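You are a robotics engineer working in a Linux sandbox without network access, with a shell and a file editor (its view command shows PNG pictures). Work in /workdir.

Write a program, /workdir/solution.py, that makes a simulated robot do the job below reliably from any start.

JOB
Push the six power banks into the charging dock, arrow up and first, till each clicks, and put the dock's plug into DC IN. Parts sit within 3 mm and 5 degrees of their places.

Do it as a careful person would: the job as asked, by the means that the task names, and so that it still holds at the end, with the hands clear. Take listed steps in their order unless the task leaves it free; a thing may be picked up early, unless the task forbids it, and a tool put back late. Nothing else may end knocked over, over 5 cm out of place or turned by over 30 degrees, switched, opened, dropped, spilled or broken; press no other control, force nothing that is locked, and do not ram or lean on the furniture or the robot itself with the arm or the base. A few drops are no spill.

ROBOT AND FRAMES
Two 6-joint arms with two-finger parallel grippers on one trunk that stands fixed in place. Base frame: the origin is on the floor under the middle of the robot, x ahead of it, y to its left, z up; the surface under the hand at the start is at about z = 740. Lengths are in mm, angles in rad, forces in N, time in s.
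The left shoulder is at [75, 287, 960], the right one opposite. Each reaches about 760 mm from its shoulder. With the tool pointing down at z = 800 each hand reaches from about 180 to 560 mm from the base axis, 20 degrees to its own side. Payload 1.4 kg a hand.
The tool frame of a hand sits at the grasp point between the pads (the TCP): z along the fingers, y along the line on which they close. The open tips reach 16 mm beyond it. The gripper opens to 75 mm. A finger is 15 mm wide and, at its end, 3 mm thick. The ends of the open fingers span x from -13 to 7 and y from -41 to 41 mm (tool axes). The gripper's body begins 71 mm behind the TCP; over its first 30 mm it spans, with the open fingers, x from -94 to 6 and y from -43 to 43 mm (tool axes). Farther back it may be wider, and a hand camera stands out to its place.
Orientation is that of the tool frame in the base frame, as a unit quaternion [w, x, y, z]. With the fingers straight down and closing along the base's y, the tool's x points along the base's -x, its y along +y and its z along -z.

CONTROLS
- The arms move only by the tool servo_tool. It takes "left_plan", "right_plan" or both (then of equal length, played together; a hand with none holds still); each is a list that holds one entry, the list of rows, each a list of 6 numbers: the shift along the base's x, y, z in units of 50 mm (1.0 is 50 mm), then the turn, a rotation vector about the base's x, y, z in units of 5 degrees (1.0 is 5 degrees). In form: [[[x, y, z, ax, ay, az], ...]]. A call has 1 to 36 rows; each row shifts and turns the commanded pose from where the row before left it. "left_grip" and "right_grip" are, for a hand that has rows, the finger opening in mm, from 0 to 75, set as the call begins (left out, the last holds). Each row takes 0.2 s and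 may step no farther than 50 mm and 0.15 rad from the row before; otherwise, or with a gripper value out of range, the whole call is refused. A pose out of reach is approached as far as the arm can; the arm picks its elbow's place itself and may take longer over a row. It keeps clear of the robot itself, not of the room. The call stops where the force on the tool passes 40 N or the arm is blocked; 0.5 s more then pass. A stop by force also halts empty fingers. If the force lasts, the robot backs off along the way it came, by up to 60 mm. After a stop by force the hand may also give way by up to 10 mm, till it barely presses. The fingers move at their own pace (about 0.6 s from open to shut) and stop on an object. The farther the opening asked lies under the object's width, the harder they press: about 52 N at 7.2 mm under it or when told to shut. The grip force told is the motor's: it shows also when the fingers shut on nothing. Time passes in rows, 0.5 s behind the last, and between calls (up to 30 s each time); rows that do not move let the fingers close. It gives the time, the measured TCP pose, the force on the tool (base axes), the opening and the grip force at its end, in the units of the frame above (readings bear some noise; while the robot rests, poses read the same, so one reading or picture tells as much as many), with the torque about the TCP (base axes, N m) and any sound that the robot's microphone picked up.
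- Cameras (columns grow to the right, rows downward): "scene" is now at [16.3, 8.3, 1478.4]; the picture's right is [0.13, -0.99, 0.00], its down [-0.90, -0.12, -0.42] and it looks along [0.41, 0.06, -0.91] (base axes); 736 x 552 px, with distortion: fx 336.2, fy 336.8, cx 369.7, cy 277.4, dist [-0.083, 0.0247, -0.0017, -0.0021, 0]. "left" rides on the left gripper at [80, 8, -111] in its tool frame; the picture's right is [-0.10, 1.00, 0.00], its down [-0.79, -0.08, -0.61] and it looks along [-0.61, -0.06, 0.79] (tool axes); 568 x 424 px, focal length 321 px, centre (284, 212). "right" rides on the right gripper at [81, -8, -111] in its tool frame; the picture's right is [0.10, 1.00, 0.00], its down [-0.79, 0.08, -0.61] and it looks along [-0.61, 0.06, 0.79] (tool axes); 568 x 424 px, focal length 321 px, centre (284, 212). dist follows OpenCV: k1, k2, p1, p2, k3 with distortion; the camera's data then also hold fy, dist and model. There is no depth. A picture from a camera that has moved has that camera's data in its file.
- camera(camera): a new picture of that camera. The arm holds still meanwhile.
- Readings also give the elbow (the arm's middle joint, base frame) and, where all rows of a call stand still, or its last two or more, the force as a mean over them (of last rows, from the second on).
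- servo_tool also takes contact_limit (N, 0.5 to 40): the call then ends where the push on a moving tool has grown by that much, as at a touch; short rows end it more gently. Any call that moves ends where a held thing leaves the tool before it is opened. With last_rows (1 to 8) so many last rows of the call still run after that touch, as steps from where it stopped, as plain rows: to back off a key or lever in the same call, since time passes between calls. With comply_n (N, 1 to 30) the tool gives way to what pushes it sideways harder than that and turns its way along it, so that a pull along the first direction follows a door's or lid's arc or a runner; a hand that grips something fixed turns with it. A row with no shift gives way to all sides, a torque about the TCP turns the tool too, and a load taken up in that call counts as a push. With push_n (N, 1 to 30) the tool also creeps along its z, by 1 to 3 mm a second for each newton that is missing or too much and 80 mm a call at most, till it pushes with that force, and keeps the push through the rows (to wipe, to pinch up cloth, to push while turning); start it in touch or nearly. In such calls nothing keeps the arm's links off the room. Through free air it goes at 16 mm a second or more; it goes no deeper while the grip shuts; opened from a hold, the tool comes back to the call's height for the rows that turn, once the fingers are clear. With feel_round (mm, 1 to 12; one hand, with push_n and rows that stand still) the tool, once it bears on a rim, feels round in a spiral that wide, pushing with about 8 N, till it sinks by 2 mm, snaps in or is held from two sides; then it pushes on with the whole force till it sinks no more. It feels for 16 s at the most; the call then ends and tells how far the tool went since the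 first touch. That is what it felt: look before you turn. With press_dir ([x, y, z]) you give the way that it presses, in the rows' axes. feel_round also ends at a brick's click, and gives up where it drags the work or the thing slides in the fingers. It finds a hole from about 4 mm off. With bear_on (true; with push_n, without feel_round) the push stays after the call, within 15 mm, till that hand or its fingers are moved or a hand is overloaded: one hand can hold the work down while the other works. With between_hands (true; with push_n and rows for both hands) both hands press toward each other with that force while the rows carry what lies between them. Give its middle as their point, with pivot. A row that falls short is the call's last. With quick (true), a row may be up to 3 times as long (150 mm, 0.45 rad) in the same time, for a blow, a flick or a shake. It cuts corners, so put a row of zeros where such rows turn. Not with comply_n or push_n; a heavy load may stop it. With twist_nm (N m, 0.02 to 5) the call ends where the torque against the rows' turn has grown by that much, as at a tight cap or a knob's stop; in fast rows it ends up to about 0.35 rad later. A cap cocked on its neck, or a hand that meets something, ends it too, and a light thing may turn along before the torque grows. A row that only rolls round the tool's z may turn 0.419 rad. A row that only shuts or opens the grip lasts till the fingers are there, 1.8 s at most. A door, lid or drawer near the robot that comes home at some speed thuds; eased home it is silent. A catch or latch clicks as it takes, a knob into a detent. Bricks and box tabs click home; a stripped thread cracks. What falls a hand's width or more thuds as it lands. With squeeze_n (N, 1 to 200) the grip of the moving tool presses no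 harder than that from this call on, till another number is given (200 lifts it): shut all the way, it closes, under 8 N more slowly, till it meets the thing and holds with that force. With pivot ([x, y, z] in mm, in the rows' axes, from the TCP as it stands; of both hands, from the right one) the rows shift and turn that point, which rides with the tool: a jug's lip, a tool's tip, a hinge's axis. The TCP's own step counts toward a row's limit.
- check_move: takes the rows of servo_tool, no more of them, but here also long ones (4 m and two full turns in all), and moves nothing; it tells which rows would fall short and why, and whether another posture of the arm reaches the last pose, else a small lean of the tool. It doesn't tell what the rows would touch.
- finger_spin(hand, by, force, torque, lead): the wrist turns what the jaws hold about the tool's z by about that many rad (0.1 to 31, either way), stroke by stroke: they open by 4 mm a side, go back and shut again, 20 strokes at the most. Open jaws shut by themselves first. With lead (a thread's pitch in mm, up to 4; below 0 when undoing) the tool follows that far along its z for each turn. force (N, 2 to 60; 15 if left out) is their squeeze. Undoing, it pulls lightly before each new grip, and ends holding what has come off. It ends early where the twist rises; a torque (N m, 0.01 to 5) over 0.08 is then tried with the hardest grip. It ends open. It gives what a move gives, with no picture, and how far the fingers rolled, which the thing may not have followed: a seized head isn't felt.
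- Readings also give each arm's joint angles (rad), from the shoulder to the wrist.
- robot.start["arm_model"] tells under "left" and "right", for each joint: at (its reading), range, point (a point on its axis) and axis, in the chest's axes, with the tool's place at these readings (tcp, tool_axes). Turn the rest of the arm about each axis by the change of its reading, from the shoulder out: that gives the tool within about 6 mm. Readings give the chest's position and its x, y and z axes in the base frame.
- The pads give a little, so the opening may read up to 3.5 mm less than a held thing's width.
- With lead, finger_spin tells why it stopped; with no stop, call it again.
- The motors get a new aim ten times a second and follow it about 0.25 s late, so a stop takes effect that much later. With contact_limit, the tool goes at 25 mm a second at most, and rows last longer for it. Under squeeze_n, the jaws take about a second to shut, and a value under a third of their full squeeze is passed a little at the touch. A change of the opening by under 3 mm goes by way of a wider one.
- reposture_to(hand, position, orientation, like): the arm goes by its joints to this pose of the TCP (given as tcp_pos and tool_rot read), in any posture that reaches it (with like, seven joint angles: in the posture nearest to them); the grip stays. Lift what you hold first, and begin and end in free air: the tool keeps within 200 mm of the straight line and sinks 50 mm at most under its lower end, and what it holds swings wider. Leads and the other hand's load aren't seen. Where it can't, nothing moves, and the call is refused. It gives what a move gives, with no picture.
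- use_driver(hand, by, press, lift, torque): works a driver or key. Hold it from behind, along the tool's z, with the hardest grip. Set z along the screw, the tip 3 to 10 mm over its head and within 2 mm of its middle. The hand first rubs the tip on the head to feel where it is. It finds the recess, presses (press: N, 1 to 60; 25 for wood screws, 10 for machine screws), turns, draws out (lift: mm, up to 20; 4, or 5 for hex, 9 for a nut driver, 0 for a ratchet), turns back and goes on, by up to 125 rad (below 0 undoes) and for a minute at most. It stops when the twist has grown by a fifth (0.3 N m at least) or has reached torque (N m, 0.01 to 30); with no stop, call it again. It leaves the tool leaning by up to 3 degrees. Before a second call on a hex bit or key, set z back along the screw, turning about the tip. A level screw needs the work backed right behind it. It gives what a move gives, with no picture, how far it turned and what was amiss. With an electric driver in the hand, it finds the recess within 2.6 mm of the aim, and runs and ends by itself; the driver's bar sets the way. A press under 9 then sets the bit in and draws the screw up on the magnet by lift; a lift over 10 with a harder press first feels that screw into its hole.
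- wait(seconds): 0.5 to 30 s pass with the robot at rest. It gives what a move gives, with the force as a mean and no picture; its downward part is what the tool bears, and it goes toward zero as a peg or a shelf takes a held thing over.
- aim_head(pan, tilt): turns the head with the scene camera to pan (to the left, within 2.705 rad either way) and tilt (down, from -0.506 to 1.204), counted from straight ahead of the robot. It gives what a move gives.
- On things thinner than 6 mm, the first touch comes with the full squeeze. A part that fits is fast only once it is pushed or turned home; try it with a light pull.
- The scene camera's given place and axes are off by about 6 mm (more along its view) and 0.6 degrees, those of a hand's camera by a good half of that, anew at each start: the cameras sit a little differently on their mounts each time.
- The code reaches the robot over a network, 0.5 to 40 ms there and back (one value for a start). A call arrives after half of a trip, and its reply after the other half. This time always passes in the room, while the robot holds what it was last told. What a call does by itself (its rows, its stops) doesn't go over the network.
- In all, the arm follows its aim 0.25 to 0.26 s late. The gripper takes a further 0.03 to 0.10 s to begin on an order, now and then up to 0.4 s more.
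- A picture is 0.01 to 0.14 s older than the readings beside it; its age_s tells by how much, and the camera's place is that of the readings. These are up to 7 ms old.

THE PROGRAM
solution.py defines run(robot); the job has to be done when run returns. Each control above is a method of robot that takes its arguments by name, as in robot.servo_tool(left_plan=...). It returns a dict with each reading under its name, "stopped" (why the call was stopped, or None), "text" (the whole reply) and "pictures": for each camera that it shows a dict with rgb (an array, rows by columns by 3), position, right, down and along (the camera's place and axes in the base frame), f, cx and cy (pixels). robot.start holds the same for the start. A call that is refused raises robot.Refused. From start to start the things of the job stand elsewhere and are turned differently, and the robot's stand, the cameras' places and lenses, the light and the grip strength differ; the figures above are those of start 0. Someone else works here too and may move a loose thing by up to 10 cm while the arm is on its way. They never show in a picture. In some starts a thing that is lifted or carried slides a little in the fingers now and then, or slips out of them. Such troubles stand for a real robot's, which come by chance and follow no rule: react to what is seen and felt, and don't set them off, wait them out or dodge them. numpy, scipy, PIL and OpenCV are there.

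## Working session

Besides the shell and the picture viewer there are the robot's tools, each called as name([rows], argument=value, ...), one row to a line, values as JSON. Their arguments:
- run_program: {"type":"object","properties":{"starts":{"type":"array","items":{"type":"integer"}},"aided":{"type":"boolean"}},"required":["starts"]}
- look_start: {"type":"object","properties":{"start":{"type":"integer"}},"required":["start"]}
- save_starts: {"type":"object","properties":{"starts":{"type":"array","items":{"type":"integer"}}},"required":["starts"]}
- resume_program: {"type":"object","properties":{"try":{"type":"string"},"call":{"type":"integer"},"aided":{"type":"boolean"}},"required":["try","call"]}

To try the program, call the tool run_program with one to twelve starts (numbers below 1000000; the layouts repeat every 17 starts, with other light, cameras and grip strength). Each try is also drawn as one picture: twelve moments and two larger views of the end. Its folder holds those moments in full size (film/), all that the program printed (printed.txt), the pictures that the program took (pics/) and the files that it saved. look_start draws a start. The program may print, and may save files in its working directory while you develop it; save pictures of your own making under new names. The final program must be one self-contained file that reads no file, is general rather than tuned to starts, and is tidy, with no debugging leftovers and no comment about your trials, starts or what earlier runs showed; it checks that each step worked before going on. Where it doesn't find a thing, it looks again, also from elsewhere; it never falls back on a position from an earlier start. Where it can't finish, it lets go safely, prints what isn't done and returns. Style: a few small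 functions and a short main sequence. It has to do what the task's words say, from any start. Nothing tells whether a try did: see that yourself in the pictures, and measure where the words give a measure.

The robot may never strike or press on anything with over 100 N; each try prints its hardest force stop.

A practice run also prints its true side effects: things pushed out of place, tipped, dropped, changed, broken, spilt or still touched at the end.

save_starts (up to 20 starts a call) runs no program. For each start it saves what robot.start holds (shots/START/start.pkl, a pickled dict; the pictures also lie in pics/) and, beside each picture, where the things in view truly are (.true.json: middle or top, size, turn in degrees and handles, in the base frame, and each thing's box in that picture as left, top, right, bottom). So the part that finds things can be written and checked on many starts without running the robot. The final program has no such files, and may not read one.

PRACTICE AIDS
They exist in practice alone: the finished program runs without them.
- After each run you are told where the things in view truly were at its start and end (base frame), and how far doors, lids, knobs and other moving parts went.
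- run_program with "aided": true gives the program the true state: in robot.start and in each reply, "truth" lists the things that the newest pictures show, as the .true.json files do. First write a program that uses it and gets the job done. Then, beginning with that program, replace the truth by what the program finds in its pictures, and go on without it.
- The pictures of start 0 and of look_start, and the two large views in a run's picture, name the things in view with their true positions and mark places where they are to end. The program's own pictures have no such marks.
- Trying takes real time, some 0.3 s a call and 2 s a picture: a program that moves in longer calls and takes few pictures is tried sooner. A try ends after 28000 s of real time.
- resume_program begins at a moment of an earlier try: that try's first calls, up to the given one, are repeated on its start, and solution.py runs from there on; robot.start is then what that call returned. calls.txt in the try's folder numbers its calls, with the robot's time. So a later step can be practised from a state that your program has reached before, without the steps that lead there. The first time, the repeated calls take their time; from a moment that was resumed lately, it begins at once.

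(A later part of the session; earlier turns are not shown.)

```bash
cd /workdir && grep RESULT runs/034_start*/notes.txt | head -100
```

```text
runs/034_start193/notes.txt:[29] RESULT {'pitch': 3, 'fz': -0.15} [True, True] ([486.0, -72.0, 798.0], -90.0, 94) ([496.0, -72.0, 798.0], -89.0, 90)
runs/034_start193/notes.txt:[57] RESULT {'pitch': 0, 'fz': -0.15} [True, True] ([483.0, -72.0, 799.0], -90.0, 90) ([496.0, -73.0, 798.0], -88.0, 89)
runs/034_start193/notes.txt:[87] RESULT {'pitch': 0, 'fz': 0} [True, True] ([485.0, -73.0, 798.0], -92.0, 91) ([496.0, -72.0, 799.0], -90.0, 88)
runs/034_start193/notes.txt:[114] RESULT {'pitch': 3, 'fz': 0} [False] ([482.0, -72.0, 799.0], -92.0, 93) ([486.0, -76.0, 791.0], -90.0, 89)
runs/034_start193/notes.txt:[140] RESULT {'pitch': 3, 'fz': -0.15} [True, True] ([482.0, -72.0, 798.0], -90.0, 93) ([496.0, -72.0, 798.0], -90.0, 92)
runs/034_start193/notes.txt:[169] RESULT {'pitch': 0, 'fz': -0.15} [True, True] ([483.0, -72.0, 798.0], -91.0, 91) ([496.0, -72.0, 798.0], -90.0, 89)
runs/034_start193/notes.txt:[195] RESULT {'pitch': 0, 'fz': 0} [True, True] ([483.0, -72.0, 799.0], -90.0, 91) ([496.0, -72.0, 799.0], -89.0, 88)
runs/034_start193/notes.txt:[225] RESULT {'pitch': 3, 'fz': 0} [True, True] ([482.0, -72.0, 797.0], -92.0, 93) ([496.0, -72.0, 798.0], -90.0, 90)
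runs/034_start193/notes.txt:[254] RESULT {'pitch': 3, 'fz': -0.15} [True, True] ([483.0, -71.0, 798.0], -90.0, 93) ([496.0, -72.0, 798.0], -89.0, 91)
runs/034_start193/notes.txt:[284] RESULT {'pitch': 0, 'fz': -0.15} [True, True] ([483.0, -73.0, 798.0], -92.0, 90) ([496.0, -72.0, 799.0], -91.0, 88)
runs/034_start193/notes.txt:[314] RESULT {'pitch': 0, 'fz': 0} [True, True] ([485.0, -73.0, 799.0], -92.0, 92) ([493.0, -72.0, 799.0], -90.0, 87)
runs/034_start193/notes.txt:[349] RESULT {'pitch': 3, 'fz': 0} [True, True] ([483.0, -72.0, 798.0], -90.0, 94) ([496.0, -72.0, 798.0], -89.0, 90)
runs/034_start197/notes.txt:[29] RESULT {'pitch': 0, 'fz': -0.15} [False, True] ([432.0, -122.0, 801.0], -92.0, 89) ([445.0, -122.0, 799.0], -90.0, 85)
runs/034_start197/notes.txt:[57] RESULT {'pitch': 0, 'fz': 0} [False, True] ([429.0, -123.0, 800.0], -91.0, 89) ([445.0, -122.0, 799.0], -91.0, 85)
runs/034_start197/notes.txt:[85] RESULT {'pitch': 3, 'fz': 0} [False, True] ([430.0, -123.0, 799.0], -89.0, 92) ([445.0, -122.0, 799.0], -90.0, 88)
runs/034_start197/notes.txt:[111] RESULT {'pitch': 3, 'fz': -0.15} [False, True] ([431.0, -123.0, 799.0], -92.0, 92) ([446.0, -122.0, 798.0], -90.0, 90)
runs/034_start197/notes.txt:[140] RESULT {'pitch': 0, 'fz': -0.15} [False, True] ([430.0, -123.0, 800.0], -91.0, 90) ([445.0, -122.0, 799.0], -90.0, 86)
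runs/034_start197/notes.txt:[166] RESULT {'pitch': 0, 'fz': 0} [False, True] ([431.0, -123.0, 800.0], -92.0, 89) ([445.0, -122.0, 799.0], -90.0, 84)
runs/034_start197/notes.txt:[195] RESULT {'pitch': 3, 'fz': 0} [True, True] ([432.0, -123.0, 799.0], -92.0, 93) ([446.0, -122.0, 798.0], -91.0, 88)
runs/034_start197/notes.txt:[221] RESULT {'pitch': 3, 'fz': -0.15} [False, True] ([431.0, -122.0, 799.0], -91.0, 92) ([446.0, -122.0, 798.0], -90.0, 90)
runs/034_start197/notes.txt:[248] RESULT {'pitch': 0, 'fz': -0.15} [True, True] ([431.0, -122.0, 801.0], -91.0, 90) ([445.0, -122.0, 799.0], -90.0, 87)
runs/034_start197/notes.txt:[274] RESULT {'pitch': 0, 'fz': 0} [False, True] ([432.0, -123.0, 800.0], -92.0, 90) ([445.0, -122.0, 799.0], -91.0, 84)
runs/034_start197/notes.txt:[301] RESULT {'pitch': 3, 'fz': 0} [False, True] ([430.0, -122.0, 799.0], -92.0, 93) ([446.0, -122.0, 799.0], -91.0, 88)
runs/034_start197/notes.txt:[329] RESULT {'pitch': 3, 'fz': -0.15} [True, True] ([431.0, -123.0, 799.0], -93.0, 92) ([446.0, -122.0, 798.0], -92.0, 89)
runs/034_start199/notes.txt:[31] RESULT {'pitch': 0, 'fz': 0} [True, True] ([432.0, -172.0, 798.0], -92.0, 90) ([445.0, -172.0, 799.0], -92.0, 85)
runs/034_start199/notes.txt:[60] RESULT {'pitch': 3, 'fz': 0} [False, True] ([430.0, -172.0, 799.0], -91.0, 92) ([446.0, -172.0, 798.0], -91.0, 88)
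runs/034_start199/notes.txt:[87] RESULT {'pitch': 3, 'fz': -0.15} [True, True] ([433.0, -172.0, 798.0], -91.0, 92) ([446.0, -172.0, 798.0], -90.0, 90)
runs/034_start199/notes.txt:[112] RESULT {'pitch': 0, 'fz': -0.15} [False] ([433.0, -173.0, 799.0], -92.0, 90) ([436.0, -173.0, 790.0], -92.0, 86)
runs/034_start199/notes.txt:[141] RESULT {'pitch': 0, 'fz': 0} [True, True] ([433.0, -172.0, 799.0], -92.0, 90) ([445.0, -172.0, 799.0], -90.0, 86)
runs/034_start199/notes.txt:[168] RESULT {'pitch': 3, 'fz': 0} [] ([433.0, -173.0, 797.0], -93.0, 93) ([436.0, -173.0, 793.0], -92.0, 91)
runs/034_start199/notes.txt:[197] RESULT {'pitch': 3, 'fz': -0.15} [True, True] ([431.0, -172.0, 799.0], -91.0, 92) ([446.0, -172.0, 798.0], -90.0, 91)
runs/034_start199/notes.txt:[229] RESULT {'pitch': 0, 'fz': -0.15} [True, True] ([432.0, -172.0, 798.0], -92.0, 89) ([445.0, -172.0, 799.0], -90.0, 87)
runs/034_start199/notes.txt:[256] RESULT {'pitch': 0, 'fz': 0} [True, True] ([431.0, -172.0, 799.0], -91.0, 89) ([445.0, -172.0, 800.0], -90.0, 82)
runs/034_start199/notes.txt:[285] RESULT {'pitch': 3, 'fz': 0} [] ([432.0, -173.0, 798.0], -93.0, 92) ([436.0, -173.0, 794.0], -92.0, 91)
runs/034_start199/notes.txt:[313] RESULT {'pitch': 3, 'fz': -0.15} [True, True] ([432.0, -173.0, 798.0], -93.0, 93) ([446.0, -172.0, 798.0], -91.0, 90)
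runs/034_start199/notes.txt:[338] RESULT {'pitch': 0, 'fz': -0.15} [False] ([431.0, -172.0, 799.0], -92.0, 90) ([436.0, -175.0, 791.0], -90.0, 86)
runs/034_start200/notes.txt:[34] RESULT {'pitch': 3, 'fz': 0} [True, True] ([536.0, -172.0, 797.0], -90.0, 94) ([545.0, -172.0, 799.0], -90.0, 84)
runs/034_start200/notes.txt:[62] RESULT {'pitch': 3, 'fz': -0.15} [True, True] ([533.0, -171.0, 798.0], -90.0, 93) ([546.0, -172.0, 798.0], -89.0, 89)
runs/034_start200/notes.txt:[99] RESULT {'pitch': 0, 'fz': -0.15} [True, True] ([532.0, -172.0, 800.0], -91.0, 90) ([545.0, -172.0, 799.0], -89.0, 86)
runs/034_start200/notes.txt:[127] RESULT {'pitch': 0, 'fz': 0} [True, True] ([534.0, -172.0, 798.0], -90.0, 91) ([545.0, -172.0, 801.0], -90.0, 79)
runs/034_start200/notes.txt:[156] RESULT {'pitch': 3, 'fz': 0} [True, True] ([534.0, -172.0, 798.0], -90.0, 92) ([545.0, -172.0, 799.0], -90.0, 85)
runs/034_start200/notes.txt:[183] RESULT {'pitch': 3, 'fz': -0.15} [True, True] ([536.0, -172.0, 797.0], -90.0, 94) ([545.0, -172.0, 799.0], -90.0, 87)
runs/034_start200/notes.txt:[210] RESULT {'pitch': 0, 'fz': -0.15} [True, True] ([532.0, -172.0, 799.0], -91.0, 90) ([546.0, -172.0, 799.0], -89.0, 87)
runs/034_start200/notes.txt:[239] RESULT {'pitch': 0, 'fz': 0} [True, True] ([533.0, -172.0, 800.0], -90.0, 90) ([546.0, -172.0, 798.0], -90.0, 88)
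runs/034_start200/notes.txt:[270] RESULT {'pitch': 3, 'fz': 0} [True, True] ([533.0, -172.0, 797.0], -92.0, 93) ([546.0, -172.0, 798.0], -91.0, 90)
runs/034_start200/notes.txt:[299] RESULT {'pitch': 3, 'fz': -0.15} [True, True] ([533.0, -172.0, 799.0], -91.0, 93) ([546.0, -172.0, 798.0], -90.0, 90)
runs/034_start200/notes.txt:[330] RESULT {'pitch': 0, 'fz': -0.15} [True, True] ([531.0, -172.0, 799.0], -90.0, 90) ([546.0, -172.0, 798.0], -90.0, 88)
runs/034_start200/notes.txt:[358] RESULT {'pitch': 0, 'fz': 0} [True, True] ([533.0, -172.0, 799.0], -90.0, 90) ([545.0, -172.0, 799.0], -90.0, 86)
runs/034_start201/notes.txt:[28] RESULT {'pitch': 0, 'fz': 0} [False, True] ([485.0, -172.0, 799.0], -91.0, 88) ([495.0, -172.0, 800.0], -90.0, 82)
runs/034_start201/notes.txt:[54] RESULT {'pitch': 3, 'fz': 0} [True, True] ([483.0, -172.0, 798.0], -91.0, 93) ([496.0, -172.0, 798.0], -90.0, 90)
runs/034_start201/notes.txt:[85] RESULT {'pitch': 3, 'fz': -0.15} [True, True] ([484.0, -172.0, 798.0], -92.0, 92) ([496.0, -172.0, 798.0], -91.0, 89)
runs/034_start201/notes.txt:[118] RESULT {'pitch': 0, 'fz': -0.15} [] ([486.0, -173.0, 798.0], -92.0, 89) ([486.0, -173.0, 793.0], -92.0, 87)
runs/034_start201/notes.txt:[149] RESULT {'pitch': 0, 'fz': 0} [True, True] ([486.0, -172.0, 798.0], -90.0, 90) ([495.0, -172.0, 799.0], -89.0, 88)
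runs/034_start201/notes.txt:[178] RESULT {'pitch': 3, 'fz': 0} [True, True] ([482.0, -172.0, 797.0], -91.0, 93) ([495.0, -172.0, 799.0], -91.0, 85)
runs/034_start201/notes.txt:[207] RESULT {'pitch': 3, 'fz': -0.15} [] ([484.0, -173.0, 797.0], -91.0, 93) ([486.0, -173.0, 794.0], -91.0, 91)
runs/034_start201/notes.txt:[234] RESULT {'pitch': 0, 'fz': -0.15} [] ([485.0, -173.0, 798.0], -93.0, 89) ([486.0, -173.0, 794.0], -93.0, 88)
runs/034_start201/notes.txt:[262] RESULT {'pitch': 0, 'fz': 0} [] ([484.0, -172.0, 799.0], -92.0, 90) ([486.0, -173.0, 793.0], -92.0, 88)
runs/034_start201/notes.txt:[294] RESULT {'pitch': 3, 'fz': 0} [True, True] ([485.0, -173.0, 797.0], -92.0, 93) ([496.0, -172.0, 798.0], -91.0, 89)
runs/034_start201/notes.txt:[324] RESULT {'pitch': 3, 'fz': -0.15} [True, True] ([485.0, -172.0, 798.0], -90.0, 92) ([496.0, -172.0, 798.0], -89.0, 88)
runs/034_start201/notes.txt:[354] RESULT {'pitch': 0, 'fz': -0.15} [True, True] ([484.0, -173.0, 797.0], -91.0, 90) ([495.0, -172.0, 799.0], -90.0, 85)
runs/034_start206/notes.txt:[32] RESULT {'pitch': 0, 'fz': -0.15} [True, True] ([486.0, -272.0, 799.0], -91.0, 89) ([495.0, -272.0, 799.0], -91.0, 86)
runs/034_start206/notes.txt:[60] RESULT {'pitch': 0, 'fz': 0} [] ([486.0, -273.0, 798.0], -92.0, 89) ([486.0, -273.0, 792.0], -92.0, 87)
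runs/034_start206/notes.txt:[89] RESULT {'pitch': 3, 'fz': 0} [True, True] ([484.0, -272.0, 797.0], -91.0, 92) ([496.0, -272.0, 798.0], -91.0, 90)
runs/034_start206/notes.txt:[117] RESULT {'pitch': 3, 'fz': -0.15} [True, True] ([486.0, -272.0, 797.0], -91.0, 93) ([496.0, -272.0, 798.0], -91.0, 89)
runs/034_start206/notes.txt:[144] RESULT {'pitch': 0, 'fz': -0.15} [True, True] ([487.0, -272.0, 798.0], -91.0, 91) ([495.0, -272.0, 799.0], -91.0, 87)
runs/034_start206/notes.txt:[170] RESULT {'pitch': 0, 'fz': 0} [True, True] ([487.0, -272.0, 798.0], -90.0, 91) ([495.0, -272.0, 799.0], -91.0, 87)
runs/034_start206/notes.txt:[196] RESULT {'pitch': 3, 'fz': 0} [True, True] ([484.0, -272.0, 798.0], -91.0, 94) ([496.0, -272.0, 798.0], -91.0, 89)
runs/034_start206/notes.txt:[222] RESULT {'pitch': 3, 'fz': -0.15} [True, True] ([485.0, -272.0, 798.0], -91.0, 93) ([496.0, -272.0, 798.0], -91.0, 91)
runs/034_start206/notes.txt:[249] RESULT {'pitch': 0, 'fz': -0.15} [True, True] ([486.0, -272.0, 799.0], -91.0, 90) ([495.0, -272.0, 798.0], -90.0, 88)
runs/034_start206/notes.txt:[287] RESULT {'pitch': 3, 'fz': 0} [True, True] ([488.0, -272.0, 797.0], -91.0, 92) ([496.0, -272.0, 798.0], -91.0, 89)
runs/034_start206/notes.txt:[318] RESULT {'pitch': 3, 'fz': -0.15} [True, True] ([484.0, -272.0, 798.0], -91.0, 92) ([496.0, -272.0, 798.0], -89.0, 89)
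```

```bash
cd /workdir && cat src/d_job.py
```

```text
# ---------------------------------------------------------------- looking

# How far a thing may be from a guess at its pose, if it lies flat and if it need not.
FLAT, LOOSELY = (20, 20, 0.7, 0.2, 0.2, 10), (6, 6, 6, 6, 6, 6)
FINGERS_BOX = (frame(-43, 0, -26), np.array([108., 134., 92.]))  # dark like the plug, so painted out in its search


def park(*hands):
    """Bring hands out to their sides, open, where they are clear of everything and hide nothing."""
    for hand in hands:
        read = frame(180, 545 * hand.side, 1020) @ stance(12, 50 * hand.side)
        if distance(hand.read, read) > 12 or hand.gap < 70:
            hand.go(hand.belief.true(hand.name, read), margin=12 if hand.taught else 30, gap=75)


def find(table, view, part, near):
    """The loose parts of this kind that a view shows on the table, best first."""
    camera = table.belief.camera(view)(table.belief.state)
    hidden = [table.dock_box()] + [(thing.pose, thing.part.size) for thing in table.things if thing.socket]
    poses = spot_parts(*ground_map(view, camera, part, (*near[:2], TABLE_Z + part.size[2] - 2), hidden), part)
    places = [put(inv(table.belief.dock()), pose[:3, 3]) - JACK for pose in poses]
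    return [pose for pose, place in zip(poses, places) if part is BANK or (place[0] < 150 and norm(place) < 310)]


def head_view(robot):
    return View("scene", robot.camera(camera="scene")["pictures"]["scene"])


def look_down(hands, place, height):
    """A view of a place on the table, from the hand that can do it best."""
    tilt, yaw = grid([0, 10, 20, 30, 40], np.arange(-120, 121, 15)).T
    tools = frame(*place[:2], TABLE_Z) @ stance(tilt, yaw) @ frame(15, 0, -height)
    ease = np.array([np.minimum(hand.slack(tools, 75, hand.table.boxes()), 30) for hand in hands])
    k, j = np.unravel_index((ease - 0.3 * tilt - 0.03 * np.abs(yaw)).argmax(), ease.shape)
    hands[k].go(tools[j], margin=25)
    view = hands[k].look()
    see_dock(hands[k], view)
    view.cover(view.grey, inv(view.pose) @ view.tool @ FINGERS_BOX[0], FINGERS_BOX[1], 1.)
    return view


def overviews(robot, table, hands):
    """Views of the table: the head's first, then, for as long as more are asked for, some from elsewhere."""
    yield head_view(robot)
    for pan, tilt in ((0.5, 1.1), (-0.4, 1.1), (0.1, 0.85), (0.1, 1.2)):
        robot.aim_head(pan=pan, tilt=tilt)
        view = head_view(robot)
        robot.aim_head(pan=robot.start["head pan, tilt"][0], tilt=robot.start["head pan, tilt"][1])
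        yield view
    if hands[0].taught:
        for place in ((-50, -180, 0), (-170, -120, 0), (-170, 120, 0), (-30, 230, 0)):
            view = look_down(hands, put(table.belief.dock(), place), 200)
            park(*hands)
            yield view


def note_loose(table, view, part, count):
    """Add the parts that a view shows to those that are known, up to count."""
    belief = table.belief
    for pose in find(table, view, part, (400, 50) if part is BANK else put(belief.dock(), JACK)):
        known = table.loose(part)
        if len(known) < count and all(norm((pose - thing.pose)[:3, 3]) > 35 for thing in known):
            sight = belief.sight(view, lambda state: pose, match_part(part), (3, 2), (10, 10, 0.5, 0.1, 0.1, 6))
            if sight.share > 0.3:
                table.things.append(Thing(part, pose @ sight.pose))


def note_patches(table, view, count):
    """Add orange patches that nothing known accounts for to the loose banks, up to count, and return them."""
    camera = table.belief.camera(view)(table.belief.state)
    poses = spot_patches(*ground_map(view, camera, BANK, (400, 50, TABLE_Z + 28), table.boxes()))
    say("patches", [twist(pose)[[0, 1, 5]].round() for pose in poses])  # DBG
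    patches = [Thing(BANK, pose) for pose in poses[:count - len(table.loose(BANK))]]
    table.things += patches
    return patches


def survey(robot, table, hands, part):
    """With the arms out of the way, find the dock and the loose parts; look again if some of one kind are missing.

    Returns the things that are mere guesses.
    """
    park(*hands)
    belief, table.things = table.belief, [thing for thing in table.things if thing.socket]
    counts = {kind.name: sum(s.part is kind and not table.fitted(s) for s in SOCKETS) for kind in (BANK, PLUG)}
    for k, view in enumerate(overviews(robot, table, hands)):
        if belief.first_dock is None:
            belief.first_dock = spot_dock(view)
            if belief.first_dock is None:
                continue
            belief.adopt(belief.sight(view, belief.dock, match_label, (6, 3)), 0.4)
        for kind in (BANK, PLUG):
            note_loose(table, view, kind, counts[kind.name])
        patches = note_patches(table, view, counts[BANK.name]) if part is BANK and k == 0 else []
        say("survey", counts, [twist(t.pose)[[0, 1, 5]].round().astype(int).tolist() for t in table.things if not t.socket])  # DBG
        if patches or len(table.loose(part)) == counts[part.name]:
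            return patches
    if belief.first_dock is None:
        raise Setback("the dock is not in sight")
    return []


def inspect(robot, hands, thing):
    """Measure a thing in doubt from close by. A bank may lean on something or lie on another."""
    table, belief, (part, guess, _) = hands[0].table, hands[0].belief, thing
    head, close = head_view(robot), look_down(hands, guess[:3, 3], 150)
    if part is BANK:
        cameras = [belief.camera(view)(belief.state) for view in (head, close)]
        poses, spread = [search_bank([head, close], cameras, guess[:3, 3])], LOOSELY
    else:
        poses, spread = [guess] + find(table, close, part, guess[:3, 3]), FLAT
    found, least = thing, 0.3 if part is BANK else 0.5
    for pose in poses:
        sight = belief.sight(close, lambda state: pose, match_close(part), (12, 6, 3, 3), spread)
        say("inspect", sight.share, twist(pose).round(), twist(pose @ sight.pose).round())  # DBG
        seen = Thing(part, pose @ sight.pose)
        if sight.share > least and apart(seen, thing) < 40:
            flat = frame(*seen.pose[:2, 3], TABLE_Z + part.size[2] / 2, rz=heading(seen.pose))
            found, least = Thing(part, flat if lies_flat(seen) else seen.pose @ frame(z=3)), sight.share
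    table.replace(thing, found)


def see_dock(hand, view, hint=None):
    """Refine the belief from the marks on the dock's face."""
    sight = hand.belief.sight(view, hand.belief.dock, match_face, (7, 4, 3), hint=hint)
    return hand.belief.adopt(sight, 0.09 if hand.taught else 0.25)


def blank_orange(hand, view, without=None):
    """Blank the slots with their strips, and the other banks, whose edges would mislead."""
    table, camera = hand.table, inv(hand.belief.camera(view)(hand.belief.state))
    for slot in SLOTS:
        view.cover(view.chroma, camera @ hand.belief.dock() @ frame(*slot + [0, 0, 2]), np.array([1, 60, 28]), np.nan)
    for thing in table.things:
        if thing.part is BANK and thing is not without:
            hidden = BANK.depth * (thing.socket is not None)
            view.cover(view.chroma, camera @ thing.pose @ frame(-hidden / 2), BANK.size + (6 - hidden, 3, 3), np.nan)


def teach(hand):
    """Learn how the arm truly stands from views of the dock's face."""
    belief = hand.belief
    x, y, z, tilt = grid([-260, -150, -105], np.arange(-400, 401, 25), [170, 200], [12, 25]).T
    seen = 0
    for best_y, best_tilt in ((70, 12), (-70, 25), (0, 25), (140, 25)):
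        tools = belief.dock() @ frame(x, y, z) @ stance(tilt, np.degrees(np.arctan2(-y, 60 - x)))
        cost = np.abs(y - best_y) + 8 * np.abs(tilt - best_tilt) + z - 2 * x
        cost += 100 * np.maximum(12 - hand.slack(tools, 75, hand.table.boxes()), 0)
        hand.go(tools[cost.argmin()], margin=30)
        view = hand.look()
        guess = inv(belief.camera(view)(belief.state)) @ belief.dock()
        seen += (seen > 0 and see_dock(hand, view)) or see_dock(hand, view, search_dock(view, guess))
        if seen == 2:
            break
    hand.taught = seen > 0
    park(hand)
    if not hand.taught:
        raise Setback(f"the {hand.name} hand's camera doesn't find the dock")


def see_lying(hand, view, thing):
    """The thing as the hand's camera finds it on the table now."""
    belief, (part, last, _) = hand.belief, thing
    if lies_flat(thing):
        spotted = [pose for pose in find(hand.table, view, part, last[:2, 3])
                   if distance(pose, last) < 70 and norm((pose - last)[:3, 3]) < 30]
        guesses, match, spread = spotted[:1] + [last], match_part(part), FLAT
    else:
        guesses, match, spread = [last], match_close(part), LOOSELY
    sights = [(pose, belief.sight(view, lambda state: pose, match, (10, 5, 3), spread)) for pose in guesses]
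    pose, sight = max(sights, key=lambda pair: pair[1].share)
    say("lying", [round(s.share, 2) for _, s in sights], twist(inv(last) @ pose @ sight.pose))  # DBG
    if not belief.adopt(sight, 0.5 if part is BANK and spread is FLAT and len(guesses) == 1 else 0.35):
        raise Setback(f"the {part.name} does not lie as it seemed to")
    return Thing(part, pose @ sight.pose)


def see_fitted(hand, view, thing):
    """The bank as the hand's camera finds it in its slot now, or else as it was left there."""
    table, (part, _, socket) = hand.table, thing
    blank_orange(hand, view, without=thing)

    def sight_at(depth):
        return depth, hand.belief.sight(view, lambda state: table.entering(socket, depth, state),
                                        match_close(part, depth), (10, 5, 3), (6, 0.4, 1, 0.3, 1.2, 0.4))

    depth, sight = max(map(sight_at, (25, 35, 45, 55, 65)), key=lambda pair: pair[1].share)
    say("fitted", sight.share, depth + twist(sight.pose)[0], twist(sight.pose))  # DBG
    if hand.belief.adopt(sight, 0.35):
        return Thing(part, table.entering(socket, depth) @ sight.pose, socket)
    return thing


def see_held(hand, view):
    """Measure how the load sits between the fingers, where it may have swung or slid down.

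    The plug's outline is the same from below as from above, so it is sought only near its last pose.
    """
    belief, (part, last, _) = hand.belief, hand.load
    tool, found = belief.bias(hand.name, hand.read), None
    blank_orange(hand, view)
    for swing, drop in grid([0, 8, -8, 16, -16, 26, -26, 40, -40], [0, 7, 13]) if part is BANK else grid([0, -4, 4], 0):
        grip = frame(*PAD, ry=swing) @ frame(*-PAD) @ last @ frame(z=-drop)
        sight = belief.sight(view, lambda state: tool(state) @ hand.read @ grip, match_close(part), (12, 6, 3, 3),
                             (4, 1.5, 2, 2, 4, 2))
        if found is None or sight.share > found.share + 0.08:
            found = sight._replace(pose=grip @ sight.pose)
        if found.share > 0.55:
            break
    say("held", found.share, int(swing), twist(inv(last) @ found.pose))  # DBG
    if not belief.adopt(found, 0.36):
        return False
    hand.load = Thing(part, found.pose)
    return True


def see_arrow(hand, view):
    """Whether the held bank shows its arrow on top and at its leading end."""
    camera = hand.belief.camera(view)(hand.belief.state)
    return len(match_marks(view, inv(camera) @ hand.pose() @ hand.load.pose, 3, BANK_MARKS[:1]).points) > 0


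# ---------------------------------------------------------------- steps

def hover(hand, thing, grasp, height):
    """Bring the open fingers over a thing and return it as it is seen from there."""
    belief = hand.belief
    hand.go(frame(z=height) @ thing.pose @ grasp.taking, gap=thing.part.opening)
    view, tool = hand.look(), belief.bias(hand.name, hand.read)
    belief.adopt(belief.sight(view, lambda state: tool(state) @ hand.read, match_fingertips(hand.gap), (24, 4)), 1)
    see_dock(hand, view)
    seen = (see_fitted if thing.socket else see_lying)(hand, view, thing)
    hand.table.replace(thing, seen)
    return seen


def take(plan):
    """Close the fingers on a thing, looking at it on the way down."""
    _, hand, thing, grasp, _ = plan
    table, part = hand.table, thing.part
    if not thing.socket and hand.slack(frame(z=[70]) @ thing.pose @ grasp.taking, 75, table.boxes())[0] > 4:
        thing = hover(hand, thing, grasp, 70)
    thing = hover(hand, thing, grasp, 28)
    goal = thing.pose @ grasp.taking
    if hand.slack(goal[None], part.opening, table.boxes(without=thing))[0] < 0:
        raise Setback(f"there is no room for the hand at the {part.name}")
    hand.move(frame(z=22) @ goal)
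    hand.move(goal, pace=5, contact_limit=14)
    say("down", twist(inv(goal) @ hand.pose()))  # DBG
    if (hand.pose() - goal)[2, 3] > 4:
        raise Setback(f"the fingers don't get down round the {part.name}")
    hand.grip(0)
    say("gap", hand.gap)  # DBG
    excess = hand.gap - part.size[1]
    if excess < 3.5:
        table.replace(thing)
    if abs(excess) > 3.5:
        hand.grip(part.opening)
        raise Setback(f"the fingers don't hold the {part.name} squarely")
    hand.load, hand.source, hand.clicked = Thing(part, inv(grasp.holding)), thing, False


def lift(hand):
    hand.move(frame(z=34) @ hand.pose(), pace=8)
    see_held(hand, hand.look())


def release(hand, socket=None):
    """Open the fingers and draw them back from the load, which stays in a socket or on the table."""
    part, grip, _ = hand.load
    hand.table.things.append(Thing(part, hand.pose() @ grip, socket))
    hand.load = None
    hand.grip(part.size[1] + 13)
    if socket and hand.clicked:
        hand.table.done.add(socket.name)
    back = unit(hand.pose()[:3, 0] * (1, 1, 0))
    hand.move(frame(*12 * back + 32 * UP) @ hand.pose(), pace=10)


def lower(hand, way, force):
    """Go down till something is touched. An early touch may be just the joints' friction, so it is tried again."""
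    hand.move(*way, pace=5, contact_limit=force)
    if (hand.pose() - way[-1])[2, 3] > 12:
        hand.move(way[-1], pace=5, contact_limit=force)


def put_down(hand, spot):
    hand.go(hand.carrying(frame(z=22) @ spot))
    see_held(hand, hand.look())
    lower(hand, hand.carrying(frame(z=[12, -1.5]) @ spot), 10)
    release(hand)


def drag(plan):
    _, hand, thing, grasp, spot = plan
    touch = thing.pose @ grasp.taking
    hand.go(frame(z=45) @ touch, gap=0)
    lower(hand, frame(z=[-5]) @ touch, 8)
    say("touch", twist(inv(thing.pose) @ hand.pose() @ frame(z=16)))  # DBG
    here = hand.pose()
    if (here - touch)[2, 3] > 20:
        raise Setback(f"the fingers don't get down on the {thing.part.name}")
    hand.move(here, here, here, frame(*(spot - thing.pose)[:3, 3]) @ here, pace=4, touching=True, push_n=6)
    say("dragged", twist(inv(spot) @ hand.pose() @ frame(z=16)))  # DBG
    hand.move(frame(z=35) @ hand.pose(), pace=10)


def nose(hand, socket):
    """Where the load's nose is, and how it is turned, counted from the socket's mouth."""
    reach = socket.part.nose
    return twist(inv(hand.table.entering(socket, reach)) @ hand.pose() @ hand.load.pose @ frame(reach))


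def room_along(hand, socket, depths):
    """The room for the hand with its load at these depths in the socket."""
    return hand.slack(hand.carrying(hand.table.entering(socket, depths)), hand.gap + 10, hand.table.boxes())


def check_grip(hand, socket):
    room = room_along(hand, socket, np.array([0., 10.])).min()
    say("room", room)  # DBG
    if room < -8:
        raise Setback(f"the {socket.part.name} sits too badly in the fingers")


def stand_off(hand, socket, most=14.):
    """The depth at which the load waits before the socket: as far back as there is room for the hand."""
    depths = np.arange(-most, BEFORE)
    return depths[room_along(hand, socket, depths) > 3].min(initial=BEFORE)


def slide(hand, socket, *depths, rise=0., **options):
    """Move the load along the socket's axis."""
    poses = [hand.carrying(frame(z=rise) @ hand.table.entering(socket, depth)) for depth in depths]
    hand.move(*poses, touching=depths[-1] > 0, **options)
    say("slide", depths, nose(hand, socket), hand.reply[hand.name + "_ft_force"])  # DBG


def press(hand, socket, force):
    """Push the load home with a slight wiggle and ease off. The aim allows for how the soft joints bend."""
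    mouth, rows = hand.table.entering(socket, socket.part.nose), np.arange(36)
    ramp = np.interp(rows, [-1, 9, 30, 34], [0, 1, 1, 0])
    way = np.interp(rows, [12, 28], [0, np.clip(socket.part.depth - nose(hand, socket)[0], 5, 10)])
    phase, wiggle = np.radians(60) * rows, 2 * np.minimum(2 * ramp, 1)
    forces = np.c_[force * ramp, wiggle * np.sin(phase), wiggle * np.cos(phase)] @ mouth[:3, :3].T
    axes, points, _ = linkage(hand.pose(), hand.side)
    angles = torques(axes, points, mouth[:3, 3], forces) / STIFFNESS[:, None]
    tools = bent(axes, points, angles) @ frame(*np.outer(mouth[:3, 0], way)) @ hand.pose()
    hand.servo(hand.belief.read(hand.name, tools), touching=True, contact_limit=28)
    say("press", force, nose(hand, socket), hand.reply[hand.name + "_ft_force"], (hand.reply["stopped"] or "")[:18])  # DBG


def align(hand, socket, rise, within):
    """Bring the load's nose close before the socket's mouth and check by a look; in time, less exact will do."""
    def aligned():
        off = nose(hand, socket)
        return off[0] > -7 and np.abs(off[1:3] - (0, rise)).max() < within and np.abs(off[3:]).max() < 1.5

    for attempt in range(20):
        if attempt % 5 == 0 or aligned():
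            view = hand.look()
            seen = see_dock(hand, view) or attempt > 8
            seen = seen and (socket.part is PLUG or see_held(hand, view) and see_arrow(hand, view))
            say("align", seen, nose(hand, socket))  # DBG
            if seen and aligned():
                return
            check_grip(hand, socket)
        slide(hand, socket, stand_off(hand, socket), -4, rise=rise, pace=5)
        within += 0.1 * (attempt > 3)
        if norm(nose(hand, socket)[1:3] - (0, rise)) > 8:
            break
    raise Setback(f"the {socket.part.name} can't be lined up with {socket.name}")


def enter(hand, socket):
    """Get the bank's nose into the slot."""
    hand.go(hand.carrying(hand.table.entering(socket, stand_off(hand, socket))))
    for _ in range(4):
        align(hand, socket, 1, 1.1)
        slide(hand, socket, 16, rise=1, pace=3, contact_limit=12)
        if nose(hand, socket)[0] > 9:
            return
        slide(hand, socket, stand_off(hand, socket), pace=5)
    raise Setback(f"the {socket.part.name} doesn't go into {socket.name}")


def push(hand, socket):
    """Push the bank in till it clicks, or as far as there is room for the hand."""
    depths = np.arange(20, BANK.depth + 1)
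    room = room_along(hand, socket, depths)
    if room[-1] < 1.5:
        return slide(hand, socket, depths[room > 3].max(initial=PART_WAY - 4), rise=1, pace=4, contact_limit=15)
    for force in (9, 12, 14):
        slide(hand, socket, BANK.depth - 5, rise=1, pace=5, contact_limit=15)
        if not hand.clicked:
            press(hand, socket, force)
        if hand.clicked:
            return


def plug_in(hand, socket):
    """Set the barrel into the jack, which the plug hides but for a first look from below, and press it home."""
    hand.go(hand.carrying(frame(z=-11) @ hand.table.entering(socket, -15)))
    for rise in (1, 2, 0.5):
        align(hand, socket, rise, 0.8)
        slide(hand, socket, 5, rise=rise, pace=2)
        for force in (10, 13):
            if -2.5 < nose(hand, socket)[2] < 5:  # on the jack's rim the hand is turned aside
                press(hand, socket, force)
        if hand.clicked:
            return
        slide(hand, socket, -12, rise=nose(hand, socket)[2], pace=4)
    raise Setback(f"the plug doesn't go into {socket.name}")


def next_plan(robot, hands, socket):
    """The next move toward a filled socket, with the other hand out of the way."""
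    table = hands[0].table
    thing = table.fitted(socket)
    if not thing:
        doubts = survey(robot, table, hands, socket.part) + [plan.thing for plan in table.tried[-1:]]
        for thing in table.loose(socket.part):
            if any(apart(thing, doubt) < 60 for doubt in doubts):
                attempt(robot, inspect, robot, hands, thing)
                park(*hands)
        return choose(hands, socket)
    seated = table.entering(socket, socket.part.depth)
    plan = best(best_grasp(hand, thing, room_on_table(hand, thing, thing.pose, room_at(hand, thing, [seated])))
                for hand in hands)
    if plan.hand is None:
        raise Setback(f"no hand has room at {socket.name}")
    park(*(hand for hand in hands if hand is not plan.hand))
    return plan


def carry_out(plan, socket):
    hand = plan.hand
    if plan.grasp.holding is None:
        return drag(plan)
    take(plan)
    if not plan.thing.socket:
        lift(hand)
        if plan.spot is not None:
            return put_down(hand, plan.spot)
        check_grip(hand, socket)
        (enter if socket.part is BANK else plug_in)(hand, socket)
    if socket.part is BANK:
        push(hand, socket)
    release(hand, socket)


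def advance(robot, hands, socket):
    """One move: bring a part within reach, put it into the socket, or push it home."""
    plan, tried = next_plan(robot, hands, socket), hands[0].table.tried
    say("PLAN", socket.name, plan.hand.name, plan.score, twist(plan.thing.pose)[[0, 1, 5]].round(), "drag" if plan.grasp.holding is None else "grasp", twist(plan.grasp.taking @ frame(*PAD) @ inv(stance(0))).round(), plan.spot is not None and twist(plan.spot)[[0, 1, 5]].round())  # DBG
    tried.append(plan)
    carry_out(plan, socket)
    tried.pop()


def depth_in(hand, socket):
    """How deep the load's nose is in the socket; minus infinity if it is nowhere before its mouth."""
    off = nose(hand, socket)
    return off[0] if norm(off[1:3]) < 20 else -np.inf


def recover(hand, socket, failures):
    """After a setback, leave a load in its socket or on a free spot, and draw the hand clear."""
    if hand.load and (hand.clicked or depth_in(hand, socket) > (30 if hand.holds() else 10)):
        return release(hand, socket)
    if not hand.holds():
        hand.load = None
        return hand.move(frame(z=25 * (hand.pose()[2, 3] < 880)) @ hand.pose(), pace=8)
    if depth_in(hand, socket) > -16:
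        slide(hand, socket, stand_off(hand, socket, 30.), rise=nose(hand, socket)[2], pace=5)
    spots = [hand.source.pose] * (hand.source.socket is None) + free_spots(hand.table, hand.source)
    spots = [spot for spot in spots if hand.slack(hand.carrying(spot[None]), hand.gap + 10, hand.table.boxes()) > 0]
    if len(spots) <= failures:
        raise Setback("there is no free spot within reach")
    put_down(hand, spots[failures])


def let_go(hand, socket):
    """As a last resort, lower the load till it rests on something, and leave it there."""
    if hand.holds():
        height = (hand.pose() @ hand.load.pose)[2, 3] - hand.load.part.size[2] / 2 - TABLE_Z
        lower(hand, frame(z=[-height]) @ hand.pose(), 8)
        release(hand, socket if depth_in(hand, socket) > 10 else None)


def attempt(robot, step, *arguments):
    """Run a step and tell whether it went through."""
    try:
        step(*arguments)
        return True
    except (Setback, robot.Refused, ValueError, IndexError, cv2.error) as setback:
        say("SETBACK", step.__name__, setback, "" if isinstance(setback, Setback) else traceback.format_exc())  # DBG
        print(f"{step.__name__}: {setback}")
        return False


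def fill(robot, table, hands, socket):
    """Work on a socket till its part has clicked home, or till there have been too many setbacks."""
    table.tried, setbacks = [], 0
    for _ in range(20):
        if socket.name in table.done or setbacks == 10:
            return
        if not attempt(robot, advance, robot, hands, socket):
            setbacks += 1
            for hand in hands:
                if not any(attempt(robot, recover, hand, socket, failures) for failures in range(3)):
                    attempt(robot, let_go, hand, socket)
                hand.load = None


def run(robot):
    table = Table()
    hands = [Hand(robot, name, table) for name in SIDES]
    if any(attempt(robot, survey, robot, table, hands, BANK) for _ in range(2)):
        ready = [hand for hand in hands if any(attempt(robot, teach, hand) for _ in range(2))]
        for socket in SOCKETS if ready else []:
            fill(robot, table, ready, socket)
    for hand in hands:
        attempt(robot, park, hand)
    robot.camera(camera="scene")  # DBG
    missing = [socket.name for socket in SOCKETS if socket.name not in table.done]
    print("Not done: " + ", ".join(missing) if missing else "All six power banks and the plug have clicked home.")
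```

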